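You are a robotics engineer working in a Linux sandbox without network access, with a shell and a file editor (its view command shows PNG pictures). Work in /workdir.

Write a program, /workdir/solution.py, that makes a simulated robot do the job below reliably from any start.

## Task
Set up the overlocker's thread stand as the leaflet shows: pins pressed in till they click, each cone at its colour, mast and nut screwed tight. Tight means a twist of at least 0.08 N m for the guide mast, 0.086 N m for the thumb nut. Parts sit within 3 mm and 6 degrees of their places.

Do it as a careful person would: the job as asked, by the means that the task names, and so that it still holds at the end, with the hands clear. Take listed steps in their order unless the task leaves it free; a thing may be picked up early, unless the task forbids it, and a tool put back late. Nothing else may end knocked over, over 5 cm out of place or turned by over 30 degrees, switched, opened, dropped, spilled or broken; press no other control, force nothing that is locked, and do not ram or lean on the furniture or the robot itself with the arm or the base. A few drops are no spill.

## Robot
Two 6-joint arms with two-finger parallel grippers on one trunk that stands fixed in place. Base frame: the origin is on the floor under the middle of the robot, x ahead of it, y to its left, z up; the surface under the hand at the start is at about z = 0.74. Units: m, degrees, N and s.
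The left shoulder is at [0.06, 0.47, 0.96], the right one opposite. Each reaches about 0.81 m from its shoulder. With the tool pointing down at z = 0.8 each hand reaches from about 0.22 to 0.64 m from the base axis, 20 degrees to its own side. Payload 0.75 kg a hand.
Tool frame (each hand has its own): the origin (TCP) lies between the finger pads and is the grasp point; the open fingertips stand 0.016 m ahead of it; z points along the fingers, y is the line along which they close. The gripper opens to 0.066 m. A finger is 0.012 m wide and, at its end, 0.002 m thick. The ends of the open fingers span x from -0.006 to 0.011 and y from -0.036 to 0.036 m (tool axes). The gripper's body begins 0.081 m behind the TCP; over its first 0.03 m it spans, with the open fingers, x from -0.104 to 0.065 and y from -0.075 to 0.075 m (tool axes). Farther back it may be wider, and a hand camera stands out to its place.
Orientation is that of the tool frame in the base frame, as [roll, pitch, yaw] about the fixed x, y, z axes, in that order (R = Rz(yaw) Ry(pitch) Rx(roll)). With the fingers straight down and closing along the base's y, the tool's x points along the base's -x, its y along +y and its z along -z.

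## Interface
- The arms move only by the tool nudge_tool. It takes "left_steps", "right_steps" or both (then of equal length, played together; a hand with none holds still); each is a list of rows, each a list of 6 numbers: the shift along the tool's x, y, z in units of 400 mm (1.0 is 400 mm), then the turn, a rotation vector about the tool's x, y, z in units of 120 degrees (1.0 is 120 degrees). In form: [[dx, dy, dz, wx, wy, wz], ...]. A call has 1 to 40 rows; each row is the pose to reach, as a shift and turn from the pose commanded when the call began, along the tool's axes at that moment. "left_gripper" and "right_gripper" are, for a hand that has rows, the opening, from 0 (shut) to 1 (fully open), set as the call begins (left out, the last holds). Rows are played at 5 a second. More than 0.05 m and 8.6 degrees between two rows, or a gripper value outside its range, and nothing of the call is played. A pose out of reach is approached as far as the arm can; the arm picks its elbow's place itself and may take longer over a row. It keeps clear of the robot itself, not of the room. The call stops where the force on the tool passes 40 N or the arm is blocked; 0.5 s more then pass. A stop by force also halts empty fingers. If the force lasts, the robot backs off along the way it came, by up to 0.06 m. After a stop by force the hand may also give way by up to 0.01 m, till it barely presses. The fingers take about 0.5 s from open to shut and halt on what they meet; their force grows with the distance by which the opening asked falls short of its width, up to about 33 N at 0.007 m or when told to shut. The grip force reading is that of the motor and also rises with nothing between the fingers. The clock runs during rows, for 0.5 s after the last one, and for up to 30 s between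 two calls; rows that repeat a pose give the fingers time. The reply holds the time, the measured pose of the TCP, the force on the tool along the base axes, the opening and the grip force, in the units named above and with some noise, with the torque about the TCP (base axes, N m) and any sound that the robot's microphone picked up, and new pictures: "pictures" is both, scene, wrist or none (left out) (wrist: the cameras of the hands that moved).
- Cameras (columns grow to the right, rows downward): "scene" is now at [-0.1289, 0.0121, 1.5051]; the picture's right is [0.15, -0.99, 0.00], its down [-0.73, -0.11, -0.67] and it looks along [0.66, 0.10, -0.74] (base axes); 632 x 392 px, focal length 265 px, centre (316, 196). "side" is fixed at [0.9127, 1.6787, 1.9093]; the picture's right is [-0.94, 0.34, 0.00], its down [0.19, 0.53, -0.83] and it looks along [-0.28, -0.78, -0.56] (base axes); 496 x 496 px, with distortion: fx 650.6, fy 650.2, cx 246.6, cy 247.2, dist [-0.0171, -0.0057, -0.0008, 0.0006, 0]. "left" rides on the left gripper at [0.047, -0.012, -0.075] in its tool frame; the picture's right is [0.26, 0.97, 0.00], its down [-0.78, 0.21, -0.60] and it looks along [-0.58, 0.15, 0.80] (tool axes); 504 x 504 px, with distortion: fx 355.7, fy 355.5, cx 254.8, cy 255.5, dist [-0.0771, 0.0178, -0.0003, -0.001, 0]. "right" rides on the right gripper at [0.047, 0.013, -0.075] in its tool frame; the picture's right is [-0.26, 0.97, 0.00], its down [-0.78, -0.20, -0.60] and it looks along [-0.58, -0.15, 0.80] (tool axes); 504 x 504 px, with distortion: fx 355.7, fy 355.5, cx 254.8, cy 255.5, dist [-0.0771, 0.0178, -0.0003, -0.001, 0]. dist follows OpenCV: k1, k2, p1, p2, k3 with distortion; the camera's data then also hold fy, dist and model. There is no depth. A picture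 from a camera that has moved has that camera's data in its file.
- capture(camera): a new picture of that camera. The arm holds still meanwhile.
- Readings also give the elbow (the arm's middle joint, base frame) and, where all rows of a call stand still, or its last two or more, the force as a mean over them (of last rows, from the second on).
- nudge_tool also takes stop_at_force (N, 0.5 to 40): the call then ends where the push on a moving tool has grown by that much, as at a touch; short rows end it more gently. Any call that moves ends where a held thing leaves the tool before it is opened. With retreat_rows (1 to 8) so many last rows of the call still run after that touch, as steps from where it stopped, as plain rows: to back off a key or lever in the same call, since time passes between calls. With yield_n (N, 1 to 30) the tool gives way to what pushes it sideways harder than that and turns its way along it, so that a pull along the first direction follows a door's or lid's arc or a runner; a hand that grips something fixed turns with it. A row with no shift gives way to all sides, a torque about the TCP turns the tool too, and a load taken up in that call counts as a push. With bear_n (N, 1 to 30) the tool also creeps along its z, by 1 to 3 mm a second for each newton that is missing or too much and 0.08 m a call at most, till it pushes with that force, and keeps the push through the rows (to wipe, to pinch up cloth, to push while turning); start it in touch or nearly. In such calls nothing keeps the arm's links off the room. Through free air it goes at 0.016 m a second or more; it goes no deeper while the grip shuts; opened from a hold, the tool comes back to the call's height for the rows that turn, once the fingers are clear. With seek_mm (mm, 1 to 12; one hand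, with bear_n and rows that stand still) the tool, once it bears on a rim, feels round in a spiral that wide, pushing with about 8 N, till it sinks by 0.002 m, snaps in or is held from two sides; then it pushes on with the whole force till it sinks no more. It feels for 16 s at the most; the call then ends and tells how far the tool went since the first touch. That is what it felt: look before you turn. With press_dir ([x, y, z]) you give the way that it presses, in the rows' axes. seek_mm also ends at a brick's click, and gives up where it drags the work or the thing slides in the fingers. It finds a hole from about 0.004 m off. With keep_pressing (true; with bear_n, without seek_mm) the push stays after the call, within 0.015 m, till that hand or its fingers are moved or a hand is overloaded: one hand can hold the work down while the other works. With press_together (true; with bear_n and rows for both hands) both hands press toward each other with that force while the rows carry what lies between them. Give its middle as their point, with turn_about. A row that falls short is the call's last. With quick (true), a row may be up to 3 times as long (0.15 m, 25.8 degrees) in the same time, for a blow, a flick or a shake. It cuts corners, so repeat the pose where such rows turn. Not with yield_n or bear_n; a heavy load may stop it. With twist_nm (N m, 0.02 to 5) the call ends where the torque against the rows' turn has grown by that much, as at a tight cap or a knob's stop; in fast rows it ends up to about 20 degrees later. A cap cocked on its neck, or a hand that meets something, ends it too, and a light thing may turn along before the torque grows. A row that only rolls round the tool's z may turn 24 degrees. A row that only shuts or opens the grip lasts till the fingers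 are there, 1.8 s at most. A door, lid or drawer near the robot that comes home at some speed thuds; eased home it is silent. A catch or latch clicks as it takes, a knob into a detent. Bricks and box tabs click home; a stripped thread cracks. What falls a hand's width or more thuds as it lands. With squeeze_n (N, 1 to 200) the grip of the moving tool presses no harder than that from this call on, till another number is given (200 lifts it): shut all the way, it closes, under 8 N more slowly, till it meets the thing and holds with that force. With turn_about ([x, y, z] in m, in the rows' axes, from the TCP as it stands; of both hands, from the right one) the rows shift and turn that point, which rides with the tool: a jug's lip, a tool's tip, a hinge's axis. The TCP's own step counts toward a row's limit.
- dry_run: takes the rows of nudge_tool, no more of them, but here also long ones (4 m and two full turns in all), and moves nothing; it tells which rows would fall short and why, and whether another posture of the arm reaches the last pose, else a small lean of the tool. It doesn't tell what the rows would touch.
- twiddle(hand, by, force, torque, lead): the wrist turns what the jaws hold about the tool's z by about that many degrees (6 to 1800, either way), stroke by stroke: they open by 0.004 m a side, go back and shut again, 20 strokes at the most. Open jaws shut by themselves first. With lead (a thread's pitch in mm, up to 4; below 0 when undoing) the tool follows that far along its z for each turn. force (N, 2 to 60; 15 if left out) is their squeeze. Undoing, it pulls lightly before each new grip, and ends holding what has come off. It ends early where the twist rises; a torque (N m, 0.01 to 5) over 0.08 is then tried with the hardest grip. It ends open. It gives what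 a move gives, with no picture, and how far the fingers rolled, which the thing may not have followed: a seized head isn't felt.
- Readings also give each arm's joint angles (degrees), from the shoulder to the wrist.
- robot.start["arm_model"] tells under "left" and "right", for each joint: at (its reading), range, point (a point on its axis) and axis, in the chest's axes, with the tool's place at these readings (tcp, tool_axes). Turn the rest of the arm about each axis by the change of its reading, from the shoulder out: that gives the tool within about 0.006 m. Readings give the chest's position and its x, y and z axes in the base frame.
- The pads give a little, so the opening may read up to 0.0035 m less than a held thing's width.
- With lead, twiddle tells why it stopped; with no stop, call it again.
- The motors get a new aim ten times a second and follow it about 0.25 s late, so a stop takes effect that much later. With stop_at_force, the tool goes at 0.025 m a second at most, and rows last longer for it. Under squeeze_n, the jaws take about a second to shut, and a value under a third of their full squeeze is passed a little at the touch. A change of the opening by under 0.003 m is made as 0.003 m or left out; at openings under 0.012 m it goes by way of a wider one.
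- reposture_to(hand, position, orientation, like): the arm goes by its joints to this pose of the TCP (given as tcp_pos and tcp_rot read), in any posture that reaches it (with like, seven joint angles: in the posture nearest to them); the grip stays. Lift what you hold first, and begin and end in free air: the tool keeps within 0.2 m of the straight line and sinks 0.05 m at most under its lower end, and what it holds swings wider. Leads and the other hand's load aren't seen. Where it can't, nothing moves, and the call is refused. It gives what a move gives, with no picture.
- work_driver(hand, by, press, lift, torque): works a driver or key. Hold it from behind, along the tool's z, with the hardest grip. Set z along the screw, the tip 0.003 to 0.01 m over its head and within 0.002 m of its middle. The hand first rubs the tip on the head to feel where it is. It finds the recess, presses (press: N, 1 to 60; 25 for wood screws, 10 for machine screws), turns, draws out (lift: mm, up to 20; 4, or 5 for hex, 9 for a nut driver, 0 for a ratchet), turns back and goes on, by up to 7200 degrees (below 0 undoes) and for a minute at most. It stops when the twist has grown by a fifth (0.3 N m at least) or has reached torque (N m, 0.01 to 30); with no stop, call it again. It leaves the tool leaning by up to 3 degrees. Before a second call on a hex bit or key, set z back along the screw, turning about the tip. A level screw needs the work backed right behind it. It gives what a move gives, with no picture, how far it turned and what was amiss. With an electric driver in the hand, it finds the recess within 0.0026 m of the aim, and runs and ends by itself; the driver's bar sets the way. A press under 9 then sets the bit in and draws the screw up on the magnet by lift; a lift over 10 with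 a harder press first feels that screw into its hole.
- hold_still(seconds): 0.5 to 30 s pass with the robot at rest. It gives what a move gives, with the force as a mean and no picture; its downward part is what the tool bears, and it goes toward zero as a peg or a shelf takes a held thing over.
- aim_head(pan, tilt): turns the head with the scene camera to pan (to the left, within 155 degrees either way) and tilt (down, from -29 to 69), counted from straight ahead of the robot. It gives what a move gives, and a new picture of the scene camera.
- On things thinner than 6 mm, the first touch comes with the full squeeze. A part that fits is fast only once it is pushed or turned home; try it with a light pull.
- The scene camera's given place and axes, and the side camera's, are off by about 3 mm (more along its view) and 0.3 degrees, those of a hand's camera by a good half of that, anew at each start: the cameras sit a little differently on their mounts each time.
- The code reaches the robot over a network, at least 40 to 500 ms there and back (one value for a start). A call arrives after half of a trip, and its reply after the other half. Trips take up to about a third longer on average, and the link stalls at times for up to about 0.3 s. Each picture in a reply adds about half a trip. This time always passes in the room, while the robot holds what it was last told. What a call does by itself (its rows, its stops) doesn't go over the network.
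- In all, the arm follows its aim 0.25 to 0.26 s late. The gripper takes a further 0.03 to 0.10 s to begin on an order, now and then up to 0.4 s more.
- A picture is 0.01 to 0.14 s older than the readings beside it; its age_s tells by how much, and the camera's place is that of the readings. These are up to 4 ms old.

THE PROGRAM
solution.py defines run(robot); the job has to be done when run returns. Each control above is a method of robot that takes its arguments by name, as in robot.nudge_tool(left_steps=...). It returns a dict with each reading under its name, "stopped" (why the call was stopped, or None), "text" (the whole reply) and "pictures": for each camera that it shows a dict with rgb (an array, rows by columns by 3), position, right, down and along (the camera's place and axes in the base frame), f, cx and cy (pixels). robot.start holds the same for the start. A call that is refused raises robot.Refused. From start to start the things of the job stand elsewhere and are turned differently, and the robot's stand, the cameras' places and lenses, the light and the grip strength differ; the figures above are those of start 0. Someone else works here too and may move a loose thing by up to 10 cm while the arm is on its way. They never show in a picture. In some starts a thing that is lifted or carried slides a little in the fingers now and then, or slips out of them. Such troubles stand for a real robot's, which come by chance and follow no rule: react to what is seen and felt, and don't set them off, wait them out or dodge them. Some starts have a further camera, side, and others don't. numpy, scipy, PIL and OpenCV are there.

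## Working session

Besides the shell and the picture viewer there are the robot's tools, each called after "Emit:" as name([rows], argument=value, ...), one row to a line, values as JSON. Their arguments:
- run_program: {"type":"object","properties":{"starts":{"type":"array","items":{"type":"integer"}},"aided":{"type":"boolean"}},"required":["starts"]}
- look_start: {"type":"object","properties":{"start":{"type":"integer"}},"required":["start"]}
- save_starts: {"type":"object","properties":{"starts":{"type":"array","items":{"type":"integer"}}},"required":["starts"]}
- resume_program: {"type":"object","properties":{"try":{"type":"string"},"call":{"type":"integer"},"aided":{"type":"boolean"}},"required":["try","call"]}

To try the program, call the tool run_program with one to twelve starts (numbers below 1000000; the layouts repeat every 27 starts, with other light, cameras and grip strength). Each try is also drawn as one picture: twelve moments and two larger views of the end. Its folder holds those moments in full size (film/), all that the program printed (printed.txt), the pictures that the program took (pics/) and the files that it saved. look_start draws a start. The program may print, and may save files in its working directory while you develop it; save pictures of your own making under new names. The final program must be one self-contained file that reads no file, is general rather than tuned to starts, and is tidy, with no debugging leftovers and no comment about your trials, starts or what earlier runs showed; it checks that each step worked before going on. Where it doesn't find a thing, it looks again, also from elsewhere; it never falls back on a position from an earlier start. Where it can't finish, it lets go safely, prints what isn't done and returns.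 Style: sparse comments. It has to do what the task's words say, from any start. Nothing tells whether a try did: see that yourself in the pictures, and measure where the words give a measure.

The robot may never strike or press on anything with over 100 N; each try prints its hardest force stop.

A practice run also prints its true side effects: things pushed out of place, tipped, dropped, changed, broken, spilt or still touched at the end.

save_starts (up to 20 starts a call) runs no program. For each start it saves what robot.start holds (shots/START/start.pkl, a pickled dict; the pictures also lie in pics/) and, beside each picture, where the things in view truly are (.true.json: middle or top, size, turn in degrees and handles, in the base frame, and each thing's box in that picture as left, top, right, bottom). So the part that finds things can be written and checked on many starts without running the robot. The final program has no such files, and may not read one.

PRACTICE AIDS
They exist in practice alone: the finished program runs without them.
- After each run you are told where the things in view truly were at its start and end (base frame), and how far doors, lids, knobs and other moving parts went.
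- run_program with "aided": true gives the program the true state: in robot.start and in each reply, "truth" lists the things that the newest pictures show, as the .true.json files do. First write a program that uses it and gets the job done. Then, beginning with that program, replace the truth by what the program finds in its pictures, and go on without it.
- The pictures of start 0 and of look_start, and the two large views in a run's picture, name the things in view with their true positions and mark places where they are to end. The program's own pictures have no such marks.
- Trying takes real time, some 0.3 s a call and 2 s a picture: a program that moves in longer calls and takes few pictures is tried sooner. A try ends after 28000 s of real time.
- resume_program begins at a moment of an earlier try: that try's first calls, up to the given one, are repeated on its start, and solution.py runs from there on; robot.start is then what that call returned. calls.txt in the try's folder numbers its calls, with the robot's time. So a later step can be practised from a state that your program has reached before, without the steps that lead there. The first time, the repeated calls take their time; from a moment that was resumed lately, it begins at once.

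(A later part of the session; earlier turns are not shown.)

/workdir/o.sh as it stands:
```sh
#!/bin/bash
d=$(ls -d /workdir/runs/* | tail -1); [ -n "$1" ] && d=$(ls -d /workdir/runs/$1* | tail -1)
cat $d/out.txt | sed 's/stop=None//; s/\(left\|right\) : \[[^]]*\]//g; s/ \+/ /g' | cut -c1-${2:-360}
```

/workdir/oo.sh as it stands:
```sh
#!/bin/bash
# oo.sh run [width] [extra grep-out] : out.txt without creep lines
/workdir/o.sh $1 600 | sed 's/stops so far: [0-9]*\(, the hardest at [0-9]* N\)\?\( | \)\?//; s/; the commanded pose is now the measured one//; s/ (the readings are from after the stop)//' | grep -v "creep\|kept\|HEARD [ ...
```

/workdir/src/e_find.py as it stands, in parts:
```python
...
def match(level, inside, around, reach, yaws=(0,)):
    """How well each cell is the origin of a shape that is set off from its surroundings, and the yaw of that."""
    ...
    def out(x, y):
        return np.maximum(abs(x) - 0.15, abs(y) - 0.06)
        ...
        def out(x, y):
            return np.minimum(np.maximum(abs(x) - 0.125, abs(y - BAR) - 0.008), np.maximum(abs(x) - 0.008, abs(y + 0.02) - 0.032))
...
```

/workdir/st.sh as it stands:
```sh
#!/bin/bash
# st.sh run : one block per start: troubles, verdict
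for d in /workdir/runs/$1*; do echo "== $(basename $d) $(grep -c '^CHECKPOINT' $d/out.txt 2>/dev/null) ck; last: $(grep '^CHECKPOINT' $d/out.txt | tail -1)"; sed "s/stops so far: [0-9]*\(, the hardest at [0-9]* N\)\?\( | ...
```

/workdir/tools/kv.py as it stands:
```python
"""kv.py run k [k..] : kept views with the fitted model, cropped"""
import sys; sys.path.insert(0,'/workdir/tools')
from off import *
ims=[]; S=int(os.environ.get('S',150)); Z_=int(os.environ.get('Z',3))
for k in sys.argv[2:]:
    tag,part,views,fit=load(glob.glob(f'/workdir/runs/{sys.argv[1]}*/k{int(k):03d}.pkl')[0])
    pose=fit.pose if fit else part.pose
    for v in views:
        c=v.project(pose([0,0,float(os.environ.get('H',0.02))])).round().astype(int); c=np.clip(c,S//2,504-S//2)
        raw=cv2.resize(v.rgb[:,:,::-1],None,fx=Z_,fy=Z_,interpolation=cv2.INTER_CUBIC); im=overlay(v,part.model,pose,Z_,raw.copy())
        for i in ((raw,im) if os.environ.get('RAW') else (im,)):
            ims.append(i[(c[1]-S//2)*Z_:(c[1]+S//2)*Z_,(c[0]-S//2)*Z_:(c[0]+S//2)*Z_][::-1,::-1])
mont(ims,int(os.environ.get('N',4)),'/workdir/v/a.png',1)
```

```bash
cd /workdir; ./st.sh 042 210 10
```

```text
== 042_start1 20 ck; last: CHECKPOINT check 1269 2581.4
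TROUBLE bring the base into reach : the base is not where it was @ shift_base/drag 98
    HEARD 276 stopped in row 21 (right hand): the arm was blocked
TROUBLE bring the base into reach : the arm was stopped on its way @ shift_base/find_base/look_from 276
    HEARD 944 stopped in row 2 (left hand): the force on the tool passed its limit at 48 N (the readings are from after the stop)
TROUBLE put guide 1 of 1 in its place : the hand was stopped @ mount/fetch/pick/close_in/creep/shift 944
    HEARD 986 stopped in row 2 (left hand): the force on the tool passed its limit at 46 N (the readings are from after the stop)
TROUBLE put guide 1 of 1 in its place : the hand was stopped @ mount/fetch/pick/close_in/creep/shift 986
TROUBLE put nut 1 of 1 in its place : the base is not where it was @ mount/look_both 1086
DONE 2581.4
JUDGE h0,0,0/0 h0,1,0/0 h0,-1,0/0 h-1,0,0/0 m-1,0,0/0 c1,-1,-0/0 c0,1,-0/0 c-0,1,-0/0 c0,0,-0/0 p-1,-0,0/0 p0,0,0/0 p-0,1,0/0 p0,1,1/0 g-0,1,-0/0y0 n-1,0,-0/0
== 042_start10 21 ck; last: CHECKPOINT check 1093 2203.9
TROUBLE bring the base into reach : the holder is not where it was @ shift_base/set_aside/pick 34
DONE 2203.9
JUDGE h-0,1,0/0 h0,1,0/0 h-1,-0,0/0 h0,1,0/0 m0,1,0/0 c1,-1,-0/0 c0,1,-0/0 c1,2,-0/0 c-1,1,-0/0 p-0,0,0/0 p0,1,0/0 p-0,1,0/0 p0,1,0/0 g-1,-0,-0/0y-1 n0,1,-0/0
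== 042_start11 0 ck; last: 
== 042_start12 19 ck; last: CHECKPOINT check 981 1911.5
TROUBLE put cone 1 of 4 in its place : the yellow cone is not where it was @ mount/fetch/pick 533
TROUBLE put nut 1 of 1 in its place : the base is not where it was @ mount/look_both 809
DONE 1911.5
JUDGE h-0,-0,0/0 h-0,0,0/0 h-0,-0,0/0 h-0,0,0/0 m0,1,0/0 c-1,1,-0/0 c-1,-0,-0/0 c1,-0,-0/0 c1,0,-0/0 p0,0,0/0 p-0,0,0/0 p0,1,0/0 p0,0,0/0 g-1,1,-0/0y-2 n0,1,-0/0
== 042_start14 19 ck; last: CHECKPOINT check 1262 2515.8
TROUBLE put pin 3 of 4 in its place : the pin won't go into its place @ mount/thread 446
TROUBLE put pin 4 of 4 in its place : a pin is not to be seen @ mount/fetch 482
    HEARD 1021 stopped in row 8 (left hand): the held thing left the tool
TROUBLE put guide 1 of 1 in its place : the guide has slipped out of the fingers @ mount/fetch/pick/line/follow/play/<genexpr>/send 1022
TROUBLE put nut 1 of 1 in its place : the base is not where it was @ mount/look_both 1115
DONE 2515.8
JUDGE h-0,-0,0/0 h1,-2,0/0 h1,-1,0/0 h1,0,0/0 m-0,-1,0/0 c2,-2,-0/0 c-1,1,-0/0 c-0,-1,-0/0 c0,-0,-0/0 p0,-1,0/0 p0,-0,0/0 p0,-1,0/0 p0,-0,0/0 g-1,-0,-0/0y0 n-0,-1,-0/0
== 042_start16 3 ck; last: CHECKPOINT mast1 180 411.9
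TROUBLE screw the mast tight : the mast is not on its thread @ tighten/screw 198
TROUBLE put mast 1 of 1 in its place : a mast is not to be seen @ mount/fetch 222
TROUBLE put mast 1 of 1 in its place : a mast is not to be seen @ mount/fetch 247
TROUBLE put mast 1 of 1 in its place : a mast is not to be seen @ mount/fetch 272
GIVEUP
JUDGE h17,227,-18/0 h-2,-108,-18/0 h45,181,-18/0 h286,-134,-18/0 m100,74,-92/85 c242,173,-22/0 c187,-110,-22/0 c412,-26,-22/0 c208,22,-22/0 p-143,229,2/0 p-103,230,2/0 p-63,231,2/0 p-23,231,2/0 g-276,9,-212/5y-
== 042_start2 0 ck; last: 
== 042_start4 20 ck; last: CHECKPOINT check 1077 1997.5
TROUBLE put pin 2 of 4 in its place : the pin won't go into its place @ mount/thread 366
TROUBLE put pin 3 of 4 in its place : the pin is not where it was @ mount/fetch/pick 416
TROUBLE put nut 1 of 1 in its place : the base is not where it was @ mount/look_both 890
DONE 1997.5
JUDGE h-1,-0,0/0 h-0,-0,0/0 h0,0,0/0 h1,1,0/0 m-0,-0,0/0 c-1,-0,-0/0 c-1,-1,-0/0 c1,-0,-0/0 c1,-0,-0/0 p0,0,0/0 p0,1,0/0 p-0,1,0/0 p0,1,0/0 g-1,0,-0/0y-1 n-0,-0,-0/0
== 042_start5 17 ck; last: CHECKPOINT guide1 811 1527.5
TROUBLE put holder 1 of 4 in its place : the holder is not where it was @ mount/fetch/pick 369
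    HEARD 738 stopped in row 4 (left hand): the held thing left the tool
TROUBLE put guide 1 of 1 in its place : the guide has slipped out of the fingers @ mount/thread/bring/move/follow/play/<genexpr>/send 739
    HEARD 808 heard: thud
TROUBLE put nut 1 of 1 in its place : the base is not where it was @ mount/thread/look_both 829
TROUBLE put nut 1 of 1 in its place : the base is not where it was @ mount/look_both 895
TROUBLE set the guide straight : the guide is not to be seen @ square/sight_guide 927
TROUBLE set the guide straight : the guide is not to be seen @ square/sight_guide 957
TROUBLE set the guide straight : the guide is not to be seen @ square/sight_guide 987
GIVEUP
== 042_start6 20 ck; last: CHECKPOINT check 1161 2379.8
TROUBLE bring the base into reach : the base is not where it was @ shift_base/drag 119
    HEARD 377 stopped in row 6 (left hand): the held thing left the tool
TROUBLE put pin 3 of 4 in its place : the pin has slipped out of the fingers @ mount/fetch/pick/line/follow/play/<genexpr>/send 378
    HEARD 520 stopped in row 7 (left hand): the held thing left the tool
TROUBLE put holder 1 of 4 in its place : the holder has slipped out of the fingers @ mount/thread/bring/move/follow/play/<genexpr>/send 521
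    HEARD 597 stopped in row 5 (right hand): the held thing left the tool
TROUBLE put holder 2 of 4 in its place : the holder has slipped out of the fingers @ mount/thread/bring/move/follow/play/<genexpr>/send 598
    HEARD 636 stopped in row 7 (right hand): the held thing left the tool
TROUBLE put holder 2 of 4 in its place : the holder has slipped out of the fingers @ mount/thread/bring/move/follow/play/<genexpr>/send 637
TROUBLE put nut 1 of 1 in its place : the base is not where it was @ mount/look_both 999
== 042_start7 32 ck; last: CHECKPOINT check 1735 3217.4
TROUBLE put pin 3 of 4 in its place : the pin won't go into its place @ mount/thread 403
TROUBLE put pin 4 of 4 in its place : the pin is not where it was @ mount/fetch/pick 452
TROUBLE put nut 1 of 1 in its place : the base is not where it was @ mount/look_both 969
DONE 3217.4
JUDGE h-0,-1,0/0 h1,-1,0/0 h0,-1,0/0 h1,-2,0/0 m1,-0,0/0 c-1,-0,-0/0 c2,-1,-0/0 c1,0,-0/0 c1,-2,-0/0 p0,0,0/0 p0,-1,0/0 p-0,-0,2/0 p-0,-1,0/0 g-1,-0,-0/0y-3 n1,-0,-0/0
== 042_start8 0 ck; last: 
```

```bash
cd /workdir; cat > /tmp/si.py <<'E'
import glob,re,sys,numpy as np,collections
R=collections.defaultdict(list)
for f in sorted(glob.glob('/workdir/runs/%s*/out.txt'%sys.argv[1])):
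    for l in open(f):
        m=re.match(r'  sits (?:\w+ )?(\w+) (\d+) (\S+) \[(.*?)\] \[(.*?)\] T:(\S+),(\S+),z(\S+),tilt(\d+)',l)
        if m:
            e=[float(m[i]) for i in (6,7,8)]; R[m[1]].append([int(m[2]),float(m[3]),np.hypot(*e[:2]),e[2]])
            if float(m[3])<0.5 or np.hypot(*e[:2])>2.5 or abs(e[2])>2: print(f.split('/')[3],l.strip()[:150])
        elif l.startswith('  sits'): print(f.split('/')[3],l.strip()[:150])
for k,v in sorted(R.items()):
    v=np.array(v); print(k,len(v),*[np.percentile(v[:,i],[0,10,50,90,100]).round(2).tolist() for i in range(4)])
E
python3 /tmp/si.py 042; ./oo.sh 042_start16 170 anchor | awk '/STEP put mast/{p=1} p' | head -32
```

```text
042_start1 sits mast 120 0.52 [-0.08  0.83  4.13] [ 1.83  0.75 -0.  ] T:-1.6,2.6,z-0.1,tilt0/2.0
042_start1 sits holder 50 0.62 [-0.13 -0.31  2.11] [ 1.06 -2.01 -0.01] T:1.2,0.6,z-2.1,tilt0/2.3
042_start14 sits pin 53 0.66 [ 0.12 -0.04 12.71] [ 2.5   1.61 -0.  ] T:-2.0,3.1,z-12.7,tilt1/3.0
042_start16 sits mast 26 0.13 [-0.66  0.04 -2.18] [ 1.88 -1.4   0.01] T:94.1,-81.5,z-89.7,tilt85/2.3
042_start5 sits pin 70 0.7 [-0.    0.55  3.68] [ 1.7  -0.02 -0.  ] T:0.6,1.5,z-2.7,tilt1/1.7
042_start5 sits pin 70 0.74 [ 0.13 -0.28  2.46] [-0.07 -0.33 -0.  ] T:-0.8,-0.7,z-2.5,tilt0/0.3
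042_start5 sits guide 29 0.13 [-0.21 -0.12  9.86] [ 0.99 -2.83 -0.23] T:9.1,-4.7,z-173.2,tilt90/9.3 yaw-1
042_start6 sits pin 62 0.66 [-0.11 -0.05 11.84] [-0.89 -1.38 -0.  ] T:0.1,-0.6,z-10.8,tilt2/1.6
042_start7 sits pin 72 0.73 [ 0.15 -0.36  2.58] [-1.91 -1.69 -0.  ] T:0.3,0.7,z-2.5,tilt2/2.6
cone 32 [126.0, 147.3, 177.5, 194.9, 203.0] [0.64, 0.8, 0.88, 0.9, 0.92] [0.1, 0.31, 0.79, 1.46, 1.79] [-1.7, -1.0, -0.8, -0.6, -0.6]
guide 8 [29.0, 99.7, 149.0, 170.3, 178.0] [0.13, 0.59, 0.85, 0.92, 0.92] [0.45, 0.6, 1.05, 4.14, 10.24] [-173.2, -52.66, -0.85, -0.3, -0.3]
holder 32 [50.0, 52.1, 63.5, 72.9, 79.0] [0.62, 0.67, 0.78, 0.9, 1.0] [0.0, 0.22, 0.63, 1.04, 1.58] [-2.1, -0.59, -0.15, 0.1, 0.6]
mast 9 [26.0, 101.2, 139.0, 156.2, 161.0] [0.13, 0.44, 0.69, 0.72, 0.73] [0.42, 0.44, 0.8, 27.34, 124.49] [-89.7, -18.42, 0.1, 0.5, 0.5]
nut 1 [99.0, 99.0, 99.0, 99.0, 99.0] [0.74, 0.74, 0.74, 0.74, 0.74] [0.5, 0.5, 0.5, 0.5, 0.5] [-0.2, -0.2, -0.2, -0.2, -0.2]
pin 32 [53.0, 64.1, 70.0, 74.9, 77.0] [0.66, 0.7, 0.74, 0.83, 0.89] [0.22, 0.32, 0.7, 1.06, 3.69] [-12.7, -2.5, -0.45, -0.0, 0.2]
STEP put mast 1 of 1 in its place
fetch mast 0 [0.8] 192.3
pick mast left tilt 35 (124, (0.65), ([0.74, 1.82, 0.16]), 'T:1.7,-3.7,z-0.7,tilt0/0.3')
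 gripped 0.0122 26.5 [-0.25 -0.4 0.02]
 held 81 0.56 [ 1.07 -5.02 2.01] [-0.72 -0.25 -0. ] T:1.1,0.5,z-2.1,tilt1/0.7
 held 109 0.73 [-0.01 2.34 -0.65] [ 0.47 -0.15 0. ] T:0.6,0.1,z-1.7,tilt0/0.4
 try 0 [ 3.24 -6.03 1.06] [ 6.2 -6.6 12.1]
 held 59 0.44 [-4.74 8. 0.17] [ 2.56 1.15 -0.02] T:3.1,-2.3,z1.1,tilt4/2.8
 held 98 0.69 [-1.39 2.12 -0.09] [2.04 1.27 0.02] T:0.7,0.6,z-0.9,tilt2/2.4
 try 1 [ 1.47 -2.66 0.37] [ 2.4 -0.2 7. ]
 held 99 0.71 [-0.09 1.33 1.45] [0.75 0.26 0.02] T:1.3,0.6,z-1.2,tilt1/1.3
 held 91 0.63 [-0.47 2.78 -3.89] [-0.03 0.06 0. ] T:0.7,-1.2,z1.1,tilt0/0.2
 try 2 [-0.25 -2.02 -1.73] [-2.6 2. 8.7]
 held 93 0.68 [-2.13 2.61 4.21] [ 2.45 1.07 -0.02] T:1.3,1.1,z-1.5,tilt2/2.2
 held 90 0.63 [-0.74 2.95 -4.47] [-0.38 0.19 0.01] T:0.7,-2.2,z0.9,tilt1/0.3
 try 3 [ 1.79 -3.38 -2.29] [0.7 1.5 7.7]
 held 100 0.75 [0.38 0.93 3.71] [0.77 0.04 0.01] T:0.4,-1.7,z-0.5,tilt0/0.1
 held 90 0.63 [-0.71 2.56 -3.88] [0.48 0.13 0. ] T:0.7,-2.5,z1.1,tilt0/0.3
 try 4 [ 0.29 -2.28 -2.47] [-1.2 0.4 7.9]
 held 90 0.68 [ 0.2 -0.17 3.68] [0.56 0.17 0.01] T:1.0,-2.0,z-0.6,tilt0/0.6
 held 82 0.59 [-0.95 2.56 -3.49] [0.42 0.15 0. ] T:0.1,-3.2,z1.6,tilt0/0.5
 try 5 [ 3.77 -3.15 -2.3 ] [0.7 0.8 8.2]
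 held 91 0.67 [-0.4 0.37 3.6 ] [0.86 0.47 0.01] T:1.0,-2.1,z0.2,tilt1/0.9
 held 87 0.61 [-1.08 1.74 -6.67] [0.26 0.12 0.01] T:0.8,-2.8,z3.5,tilt0/0.4
 try 6 [ 1.14 1.05 -3.86] [ 1.8 -0.2 3.7]
 sits mast 26 0.13 [-0.66 0.04 -2.18] [ 1.88 -1.4 0.01] T:94.1,-81.5,z-89.7,tilt85/2.3
 NOT SITTING
 left mast T:90.7,-85.1,z-92.0,tilt85/0.0
CHECKPOINT mast1 180 411.9
STEP screw the mast tight
 stroke 150 [ 0.23 -2.69 20.92] 0.0 -0.06 -150 [-1.18 -0.44 -2.04] 0
 T:90.7,-85.1,z-92.0,tilt85/0.0 [('uide', -118.0, 5), ('mast', -119.0, 85), (' nut', -133.0, 0)]
```

```bash
cd /workdir && grep -A1 "^  held" runs/042_start16/out.txt | grep kept | awk '{printf "%s ",$2}'; grep "anchor" runs/042_start16/out.txt | head -8; S=230 Z=2 H=0.04 N=4 python3 tools/kv.py 042_start16 2 3 14 15
```

```text
2 3 4 5 6 7 8 9 10 11 12 13 14 15     anchor left 50 0.94 [ 1.86 -0.61  0.63]
    anchor right 116 0.93 [0.02 0.25 0.91]
    anchor left 66 0.99 [ 1.91 -0.84  1.02]
    anchor right 113 0.95 [0.35 0.32 1.  ]
    anchor left 38 0.83 [ 1.39  0.34 -0.58]
    anchor right 112 0.91 [0.48 0.42 1.51]
    anchor left 51 0.96 [ 2.32 -0.58  0.59]
    anchor right 106 0.88 [0.36 0.47 1.35]
```

View /workdir/v/a.png

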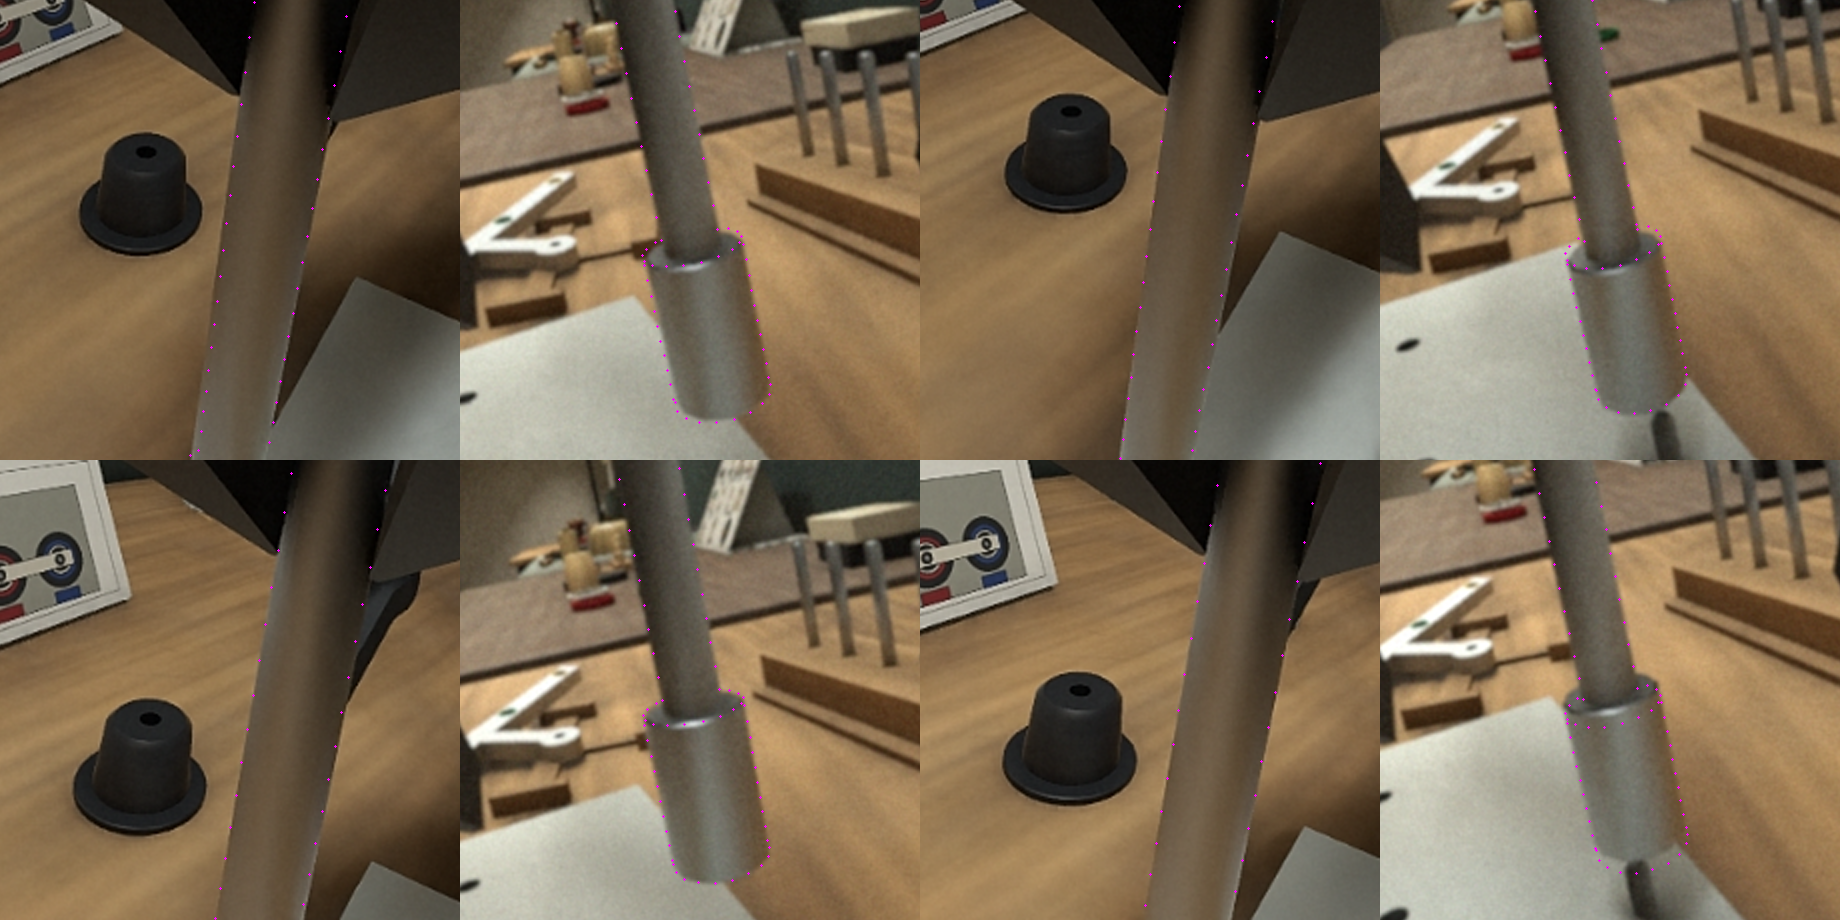

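```bash
cd /workdir && cat > /tmp/an2.py <<'E'
import glob,re,sys,numpy as np,collections
np.set_printoptions(precision=1,suppress=True)
for f in sorted(glob.glob('/workdir/runs/%s*/out.txt'%sys.argv[1])):
    R=collections.defaultdict(list); kind=None; S=[]; T=collections.defaultdict(list); tries=collections.Counter()
    for l in open(f):
        m=re.match(r'STEP (\w+) (\w+)',l)
        if m: kind=m[2]
        if l.startswith('sight'): S.append(l.split()[1])
        m=re.match(r'    anchor (\w+) (\d+) (\S+) \[(.*)\]',l)
        if m and kind in('mast','pin','holder') and int(m[2])>30: R[m[1]].append([float(x) for x in m[4].split()])
        m=re.match(r'  held .*T:(\S+),(\S+),z(\S+),',l)
        if m: T[kind].append([float(m[i]) for i in (1,2,3)])
        if l.startswith('  try'): tries[kind]+=1
    if S: print(f.split('/')[3][4:],S[-1].count('l'),S[-1].count('r'),*[f'{k[0]}{np.mean(v,0)}±{np.std(v,0).max():.1f}' for k,v in sorted(R.items())],'|',*[f'{k[0]}{tries[k]}:{np.median(np.hypot(*np.array(v).T[:2])):.1f}' for k,v in T.items() if tries[k]])
E
python3 /tmp/an2.py 042;python3 /tmp/an2.py 039; grep -h "base found\|^sight" runs/042_start16/out.txt | head -5; ./oo.sh 042_start4 150 | awk '/STEP put pin 2/{p=1} p' | head -48 | grep -v anchor
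```

```text
start1 6 7 l[ 0.3 -0.4 -0.1]±0.2 r[0.5 0.2 0.5]±0.4 | m1:0.7 p5:0.4 h5:0.5 c4:0.6 g1:1.0 n1:1.2
start10 7 8 l[-0.2  0.7  0.4]±0.3 r[-0.2 -0.   0.5]±0.4 | m2:0.6 p10:0.7 h4:0.7 c5:0.7 g1:0.8 n1:1.1
start11 3 4 |
start12 8 7 l[ 0.4 -0.3  0.1]±0.3 r[-0.5 -0.2  0.3]±0.7 | m1:0.3 p4:0.9 h4:1.2 c4:0.7 g1:1.1 n1:0.8
start14 8 8 l[ 0.2 -0.  -0.2]±0.3 r[-0.9 -0.1  0. ]±0.3 | m1:0.5 p17:1.0 h8:0.7 c4:0.7 g1:1.5 n1:0.7
start16 8 7 l[ 1.8 -0.3  0.4]±0.5 r[0.5 0.6 1.3]±0.2 | m7:2.0
start4 8 7 l[ 0.3 -0.2  0.3]±0.2 r[0.1 0.2 0.4]±0.3 | m1:1.1 p12:1.1 h4:0.8 c4:0.5 g1:0.9 n2:1.2
start5 8 7 l[ 0.5 -0.   0.4]±0.4 r[0.2 0.4 0.3]±0.3 | m4:1.4 p5:1.0 h4:1.2 c4:0.9 g1:1.7 n1:1.7
start6 6 7 l[ 0.1 -0.2  0. ]±0.2 r[-0.6 -0.4  0. ]±0.4 | m1:0.5 p6:0.4 h4:0.7 c4:1.1 g1:1.0 n1:0.7
start7 7 6 l[ 0.2 -0.2  0. ]±0.2 r[-0.2  0.1  0.1]±0.3 | m1:0.4 p13:0.9 h4:0.7 c4:0.4 g1:0.9 n4:1.4
start0 8 6 l[0.1 0.1 0.3]±0.3 r[-0.1 -0.1  0.3]±0.2 | m2:0.6 p7:1.2 h5:0.5 c5:1.1 g1:1.0 n4:3.3
start13 8 8 l[0.2 0.  0.1]±0.2 r[-0.1 -0.6 -0.2]±0.3 | m2:0.4 p5:0.7 h6:0.6 c4:0.8 g1:0.5 n2:2.9
start22 6 5 l[ 0.1 -0.1  0.1]±0.4 r[-0.   0.1  0.1]±0.3 | m7:3.8 p6:2.4 h4:0.7 c4:1.2 g2:0.6 n2:2.9
start25 6 5 l[-0.1  0.2  0.3]±0.2 r[ 0.1 -0.1  0.1]±0.3 | m1:0.7 p4:0.5 h6:0.7
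start3 7 7 l[-0.3 -0.1  0.2]±0.2 r[0.4 0.3 0.3]±0.3 | m3:1.3 p3:0.9
start9 8 7 l[-0.1 -0.3 -0.1]±0.2 r[-0.1  0.1  0.1]±0.2 | m1:0.3 p7:0.5 h5:0.7 c4:1.2 g1:0.5 n2:3.6
sight lrlrllr (array([423.54,  29.96, 740.  ]), np.float64(-95.94371783636382))
sight lrlrllrlrlrlrlr (array([424.86,  30.99, 740.  ]), np.float64(-96.26320540301103))
  base found 962 0.99 [ 1.92 -4.96  6.56]
  base found 962 0.98 [-0.16  0.06  0.07]
  base found 958 0.98 [-0.26 -0.02 -0.07]
STEP put pin 2 of 4 in its place
fetch pin 1 [1.0] 479.7
pick pin left tilt 25 (61, (0.84), ([ 0.05, 0.83, -0.05]), 'T:-1.5,-0.2,z-0.2,tilt0/0.1')
 gripped 0.0067 33.3 [ 0.09 0.69 -0.94]
 held 65 0.82 [-0.92 -0.13 -0.02] [-1.33 0.28 -0.01] T:-0.8,-1.9,z-0.8,tilt1/1.7
 held 51 0.64 [-0.37 0.37 0.18] [1.04 0.47 0.01] T:-0.5,-0.8,z-0.8,tilt2/1.3
 try 0 [ 1.69 -4.4 0.62] [-0.8 1.6 13.2]
 held 50 0.62 [ 0.23 1.75 -0.07] [-0.94 -0.76 -0.01] T:0.5,-2.7,z0.4,tilt3/1.4
 held 56 0.7 [ 0.17 0.29 -0.81] [0.45 0.03 0. ] T:-0.2,-1.9,z0.1,tilt3/0.6
 try 1 [-0.1 -3.8 -1.33] [-2.9 3. 11.2]
 held 53 0.65 [-0.2 4.97 0.89] [ 2.96 -0.03 -0.05] T:0.2,-3.2,z-0.2,tilt7/3.0
 held 66 0.82 [ 0.75 -3.01 2. ] [ 0.75 0.01 -0. ] T:-1.1,1.6,z-2.3,tilt4/0.8
 try 2 [ 1.26 -4.25 1.38] [ 5.2 -7. 17.1]
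 held 62 0.77 [-0.43 6.16 -1.88] [3.2 0.18 0.02] T:-0.5,-1.7,z0.1,tilt5/2.7
 held 73 0.9 [ 0.05 0.07 -0.24] [-0.36 -0.22 0. ] T:-0.9,-1.1,z-0.3,tilt2/0.6
 try 3 [ 0.7 -1.62 -0.84] [-3.4 2.8 10.5]
 held 59 0.72 [-0.17 2.27 0.39] [ 0.55 -0.17 -0. ] T:-0.0,-3.3,z0.2,tilt3/0.7
 held 68 0.84 [ 0.88 -2.61 1.91] [ 1.29 0.24 -0. ] T:-0.8,1.5,z-1.6,tilt4/1.1
 try 4 [ 2.14 -2.99 1.42] [ 5.6 -6.4 15.5]
 held 65 0.81 [-0.15 4.08 0.13] [ 2.85 -0.09 0. ] T:-0.7,0.6,z-1.6,tilt4/2.5
 held 63 0.79 [-0.12 -0.35 -0.48] [0.24 0.09 0. ] T:-1.1,0.9,z-1.2,tilt2/0.3
 try 5 [ 1.18 -2.49 1.09] [ 1.8 -1.2 14.7]
```

```bash
cd /workdir && wc -l src/*.py
```

```text
   118 src/a_geom.py
   199 src/b_arm.py
   217 src/c_view.py
   141 src/d_parts.py
    72 src/dev.py
   167 src/e_find.py
   175 src/f_plan.py
    96 src/g_hands.py
   274 src/h_room.py
   251 src/i_handle.py
   285 src/j_job.py
  1995 total
```

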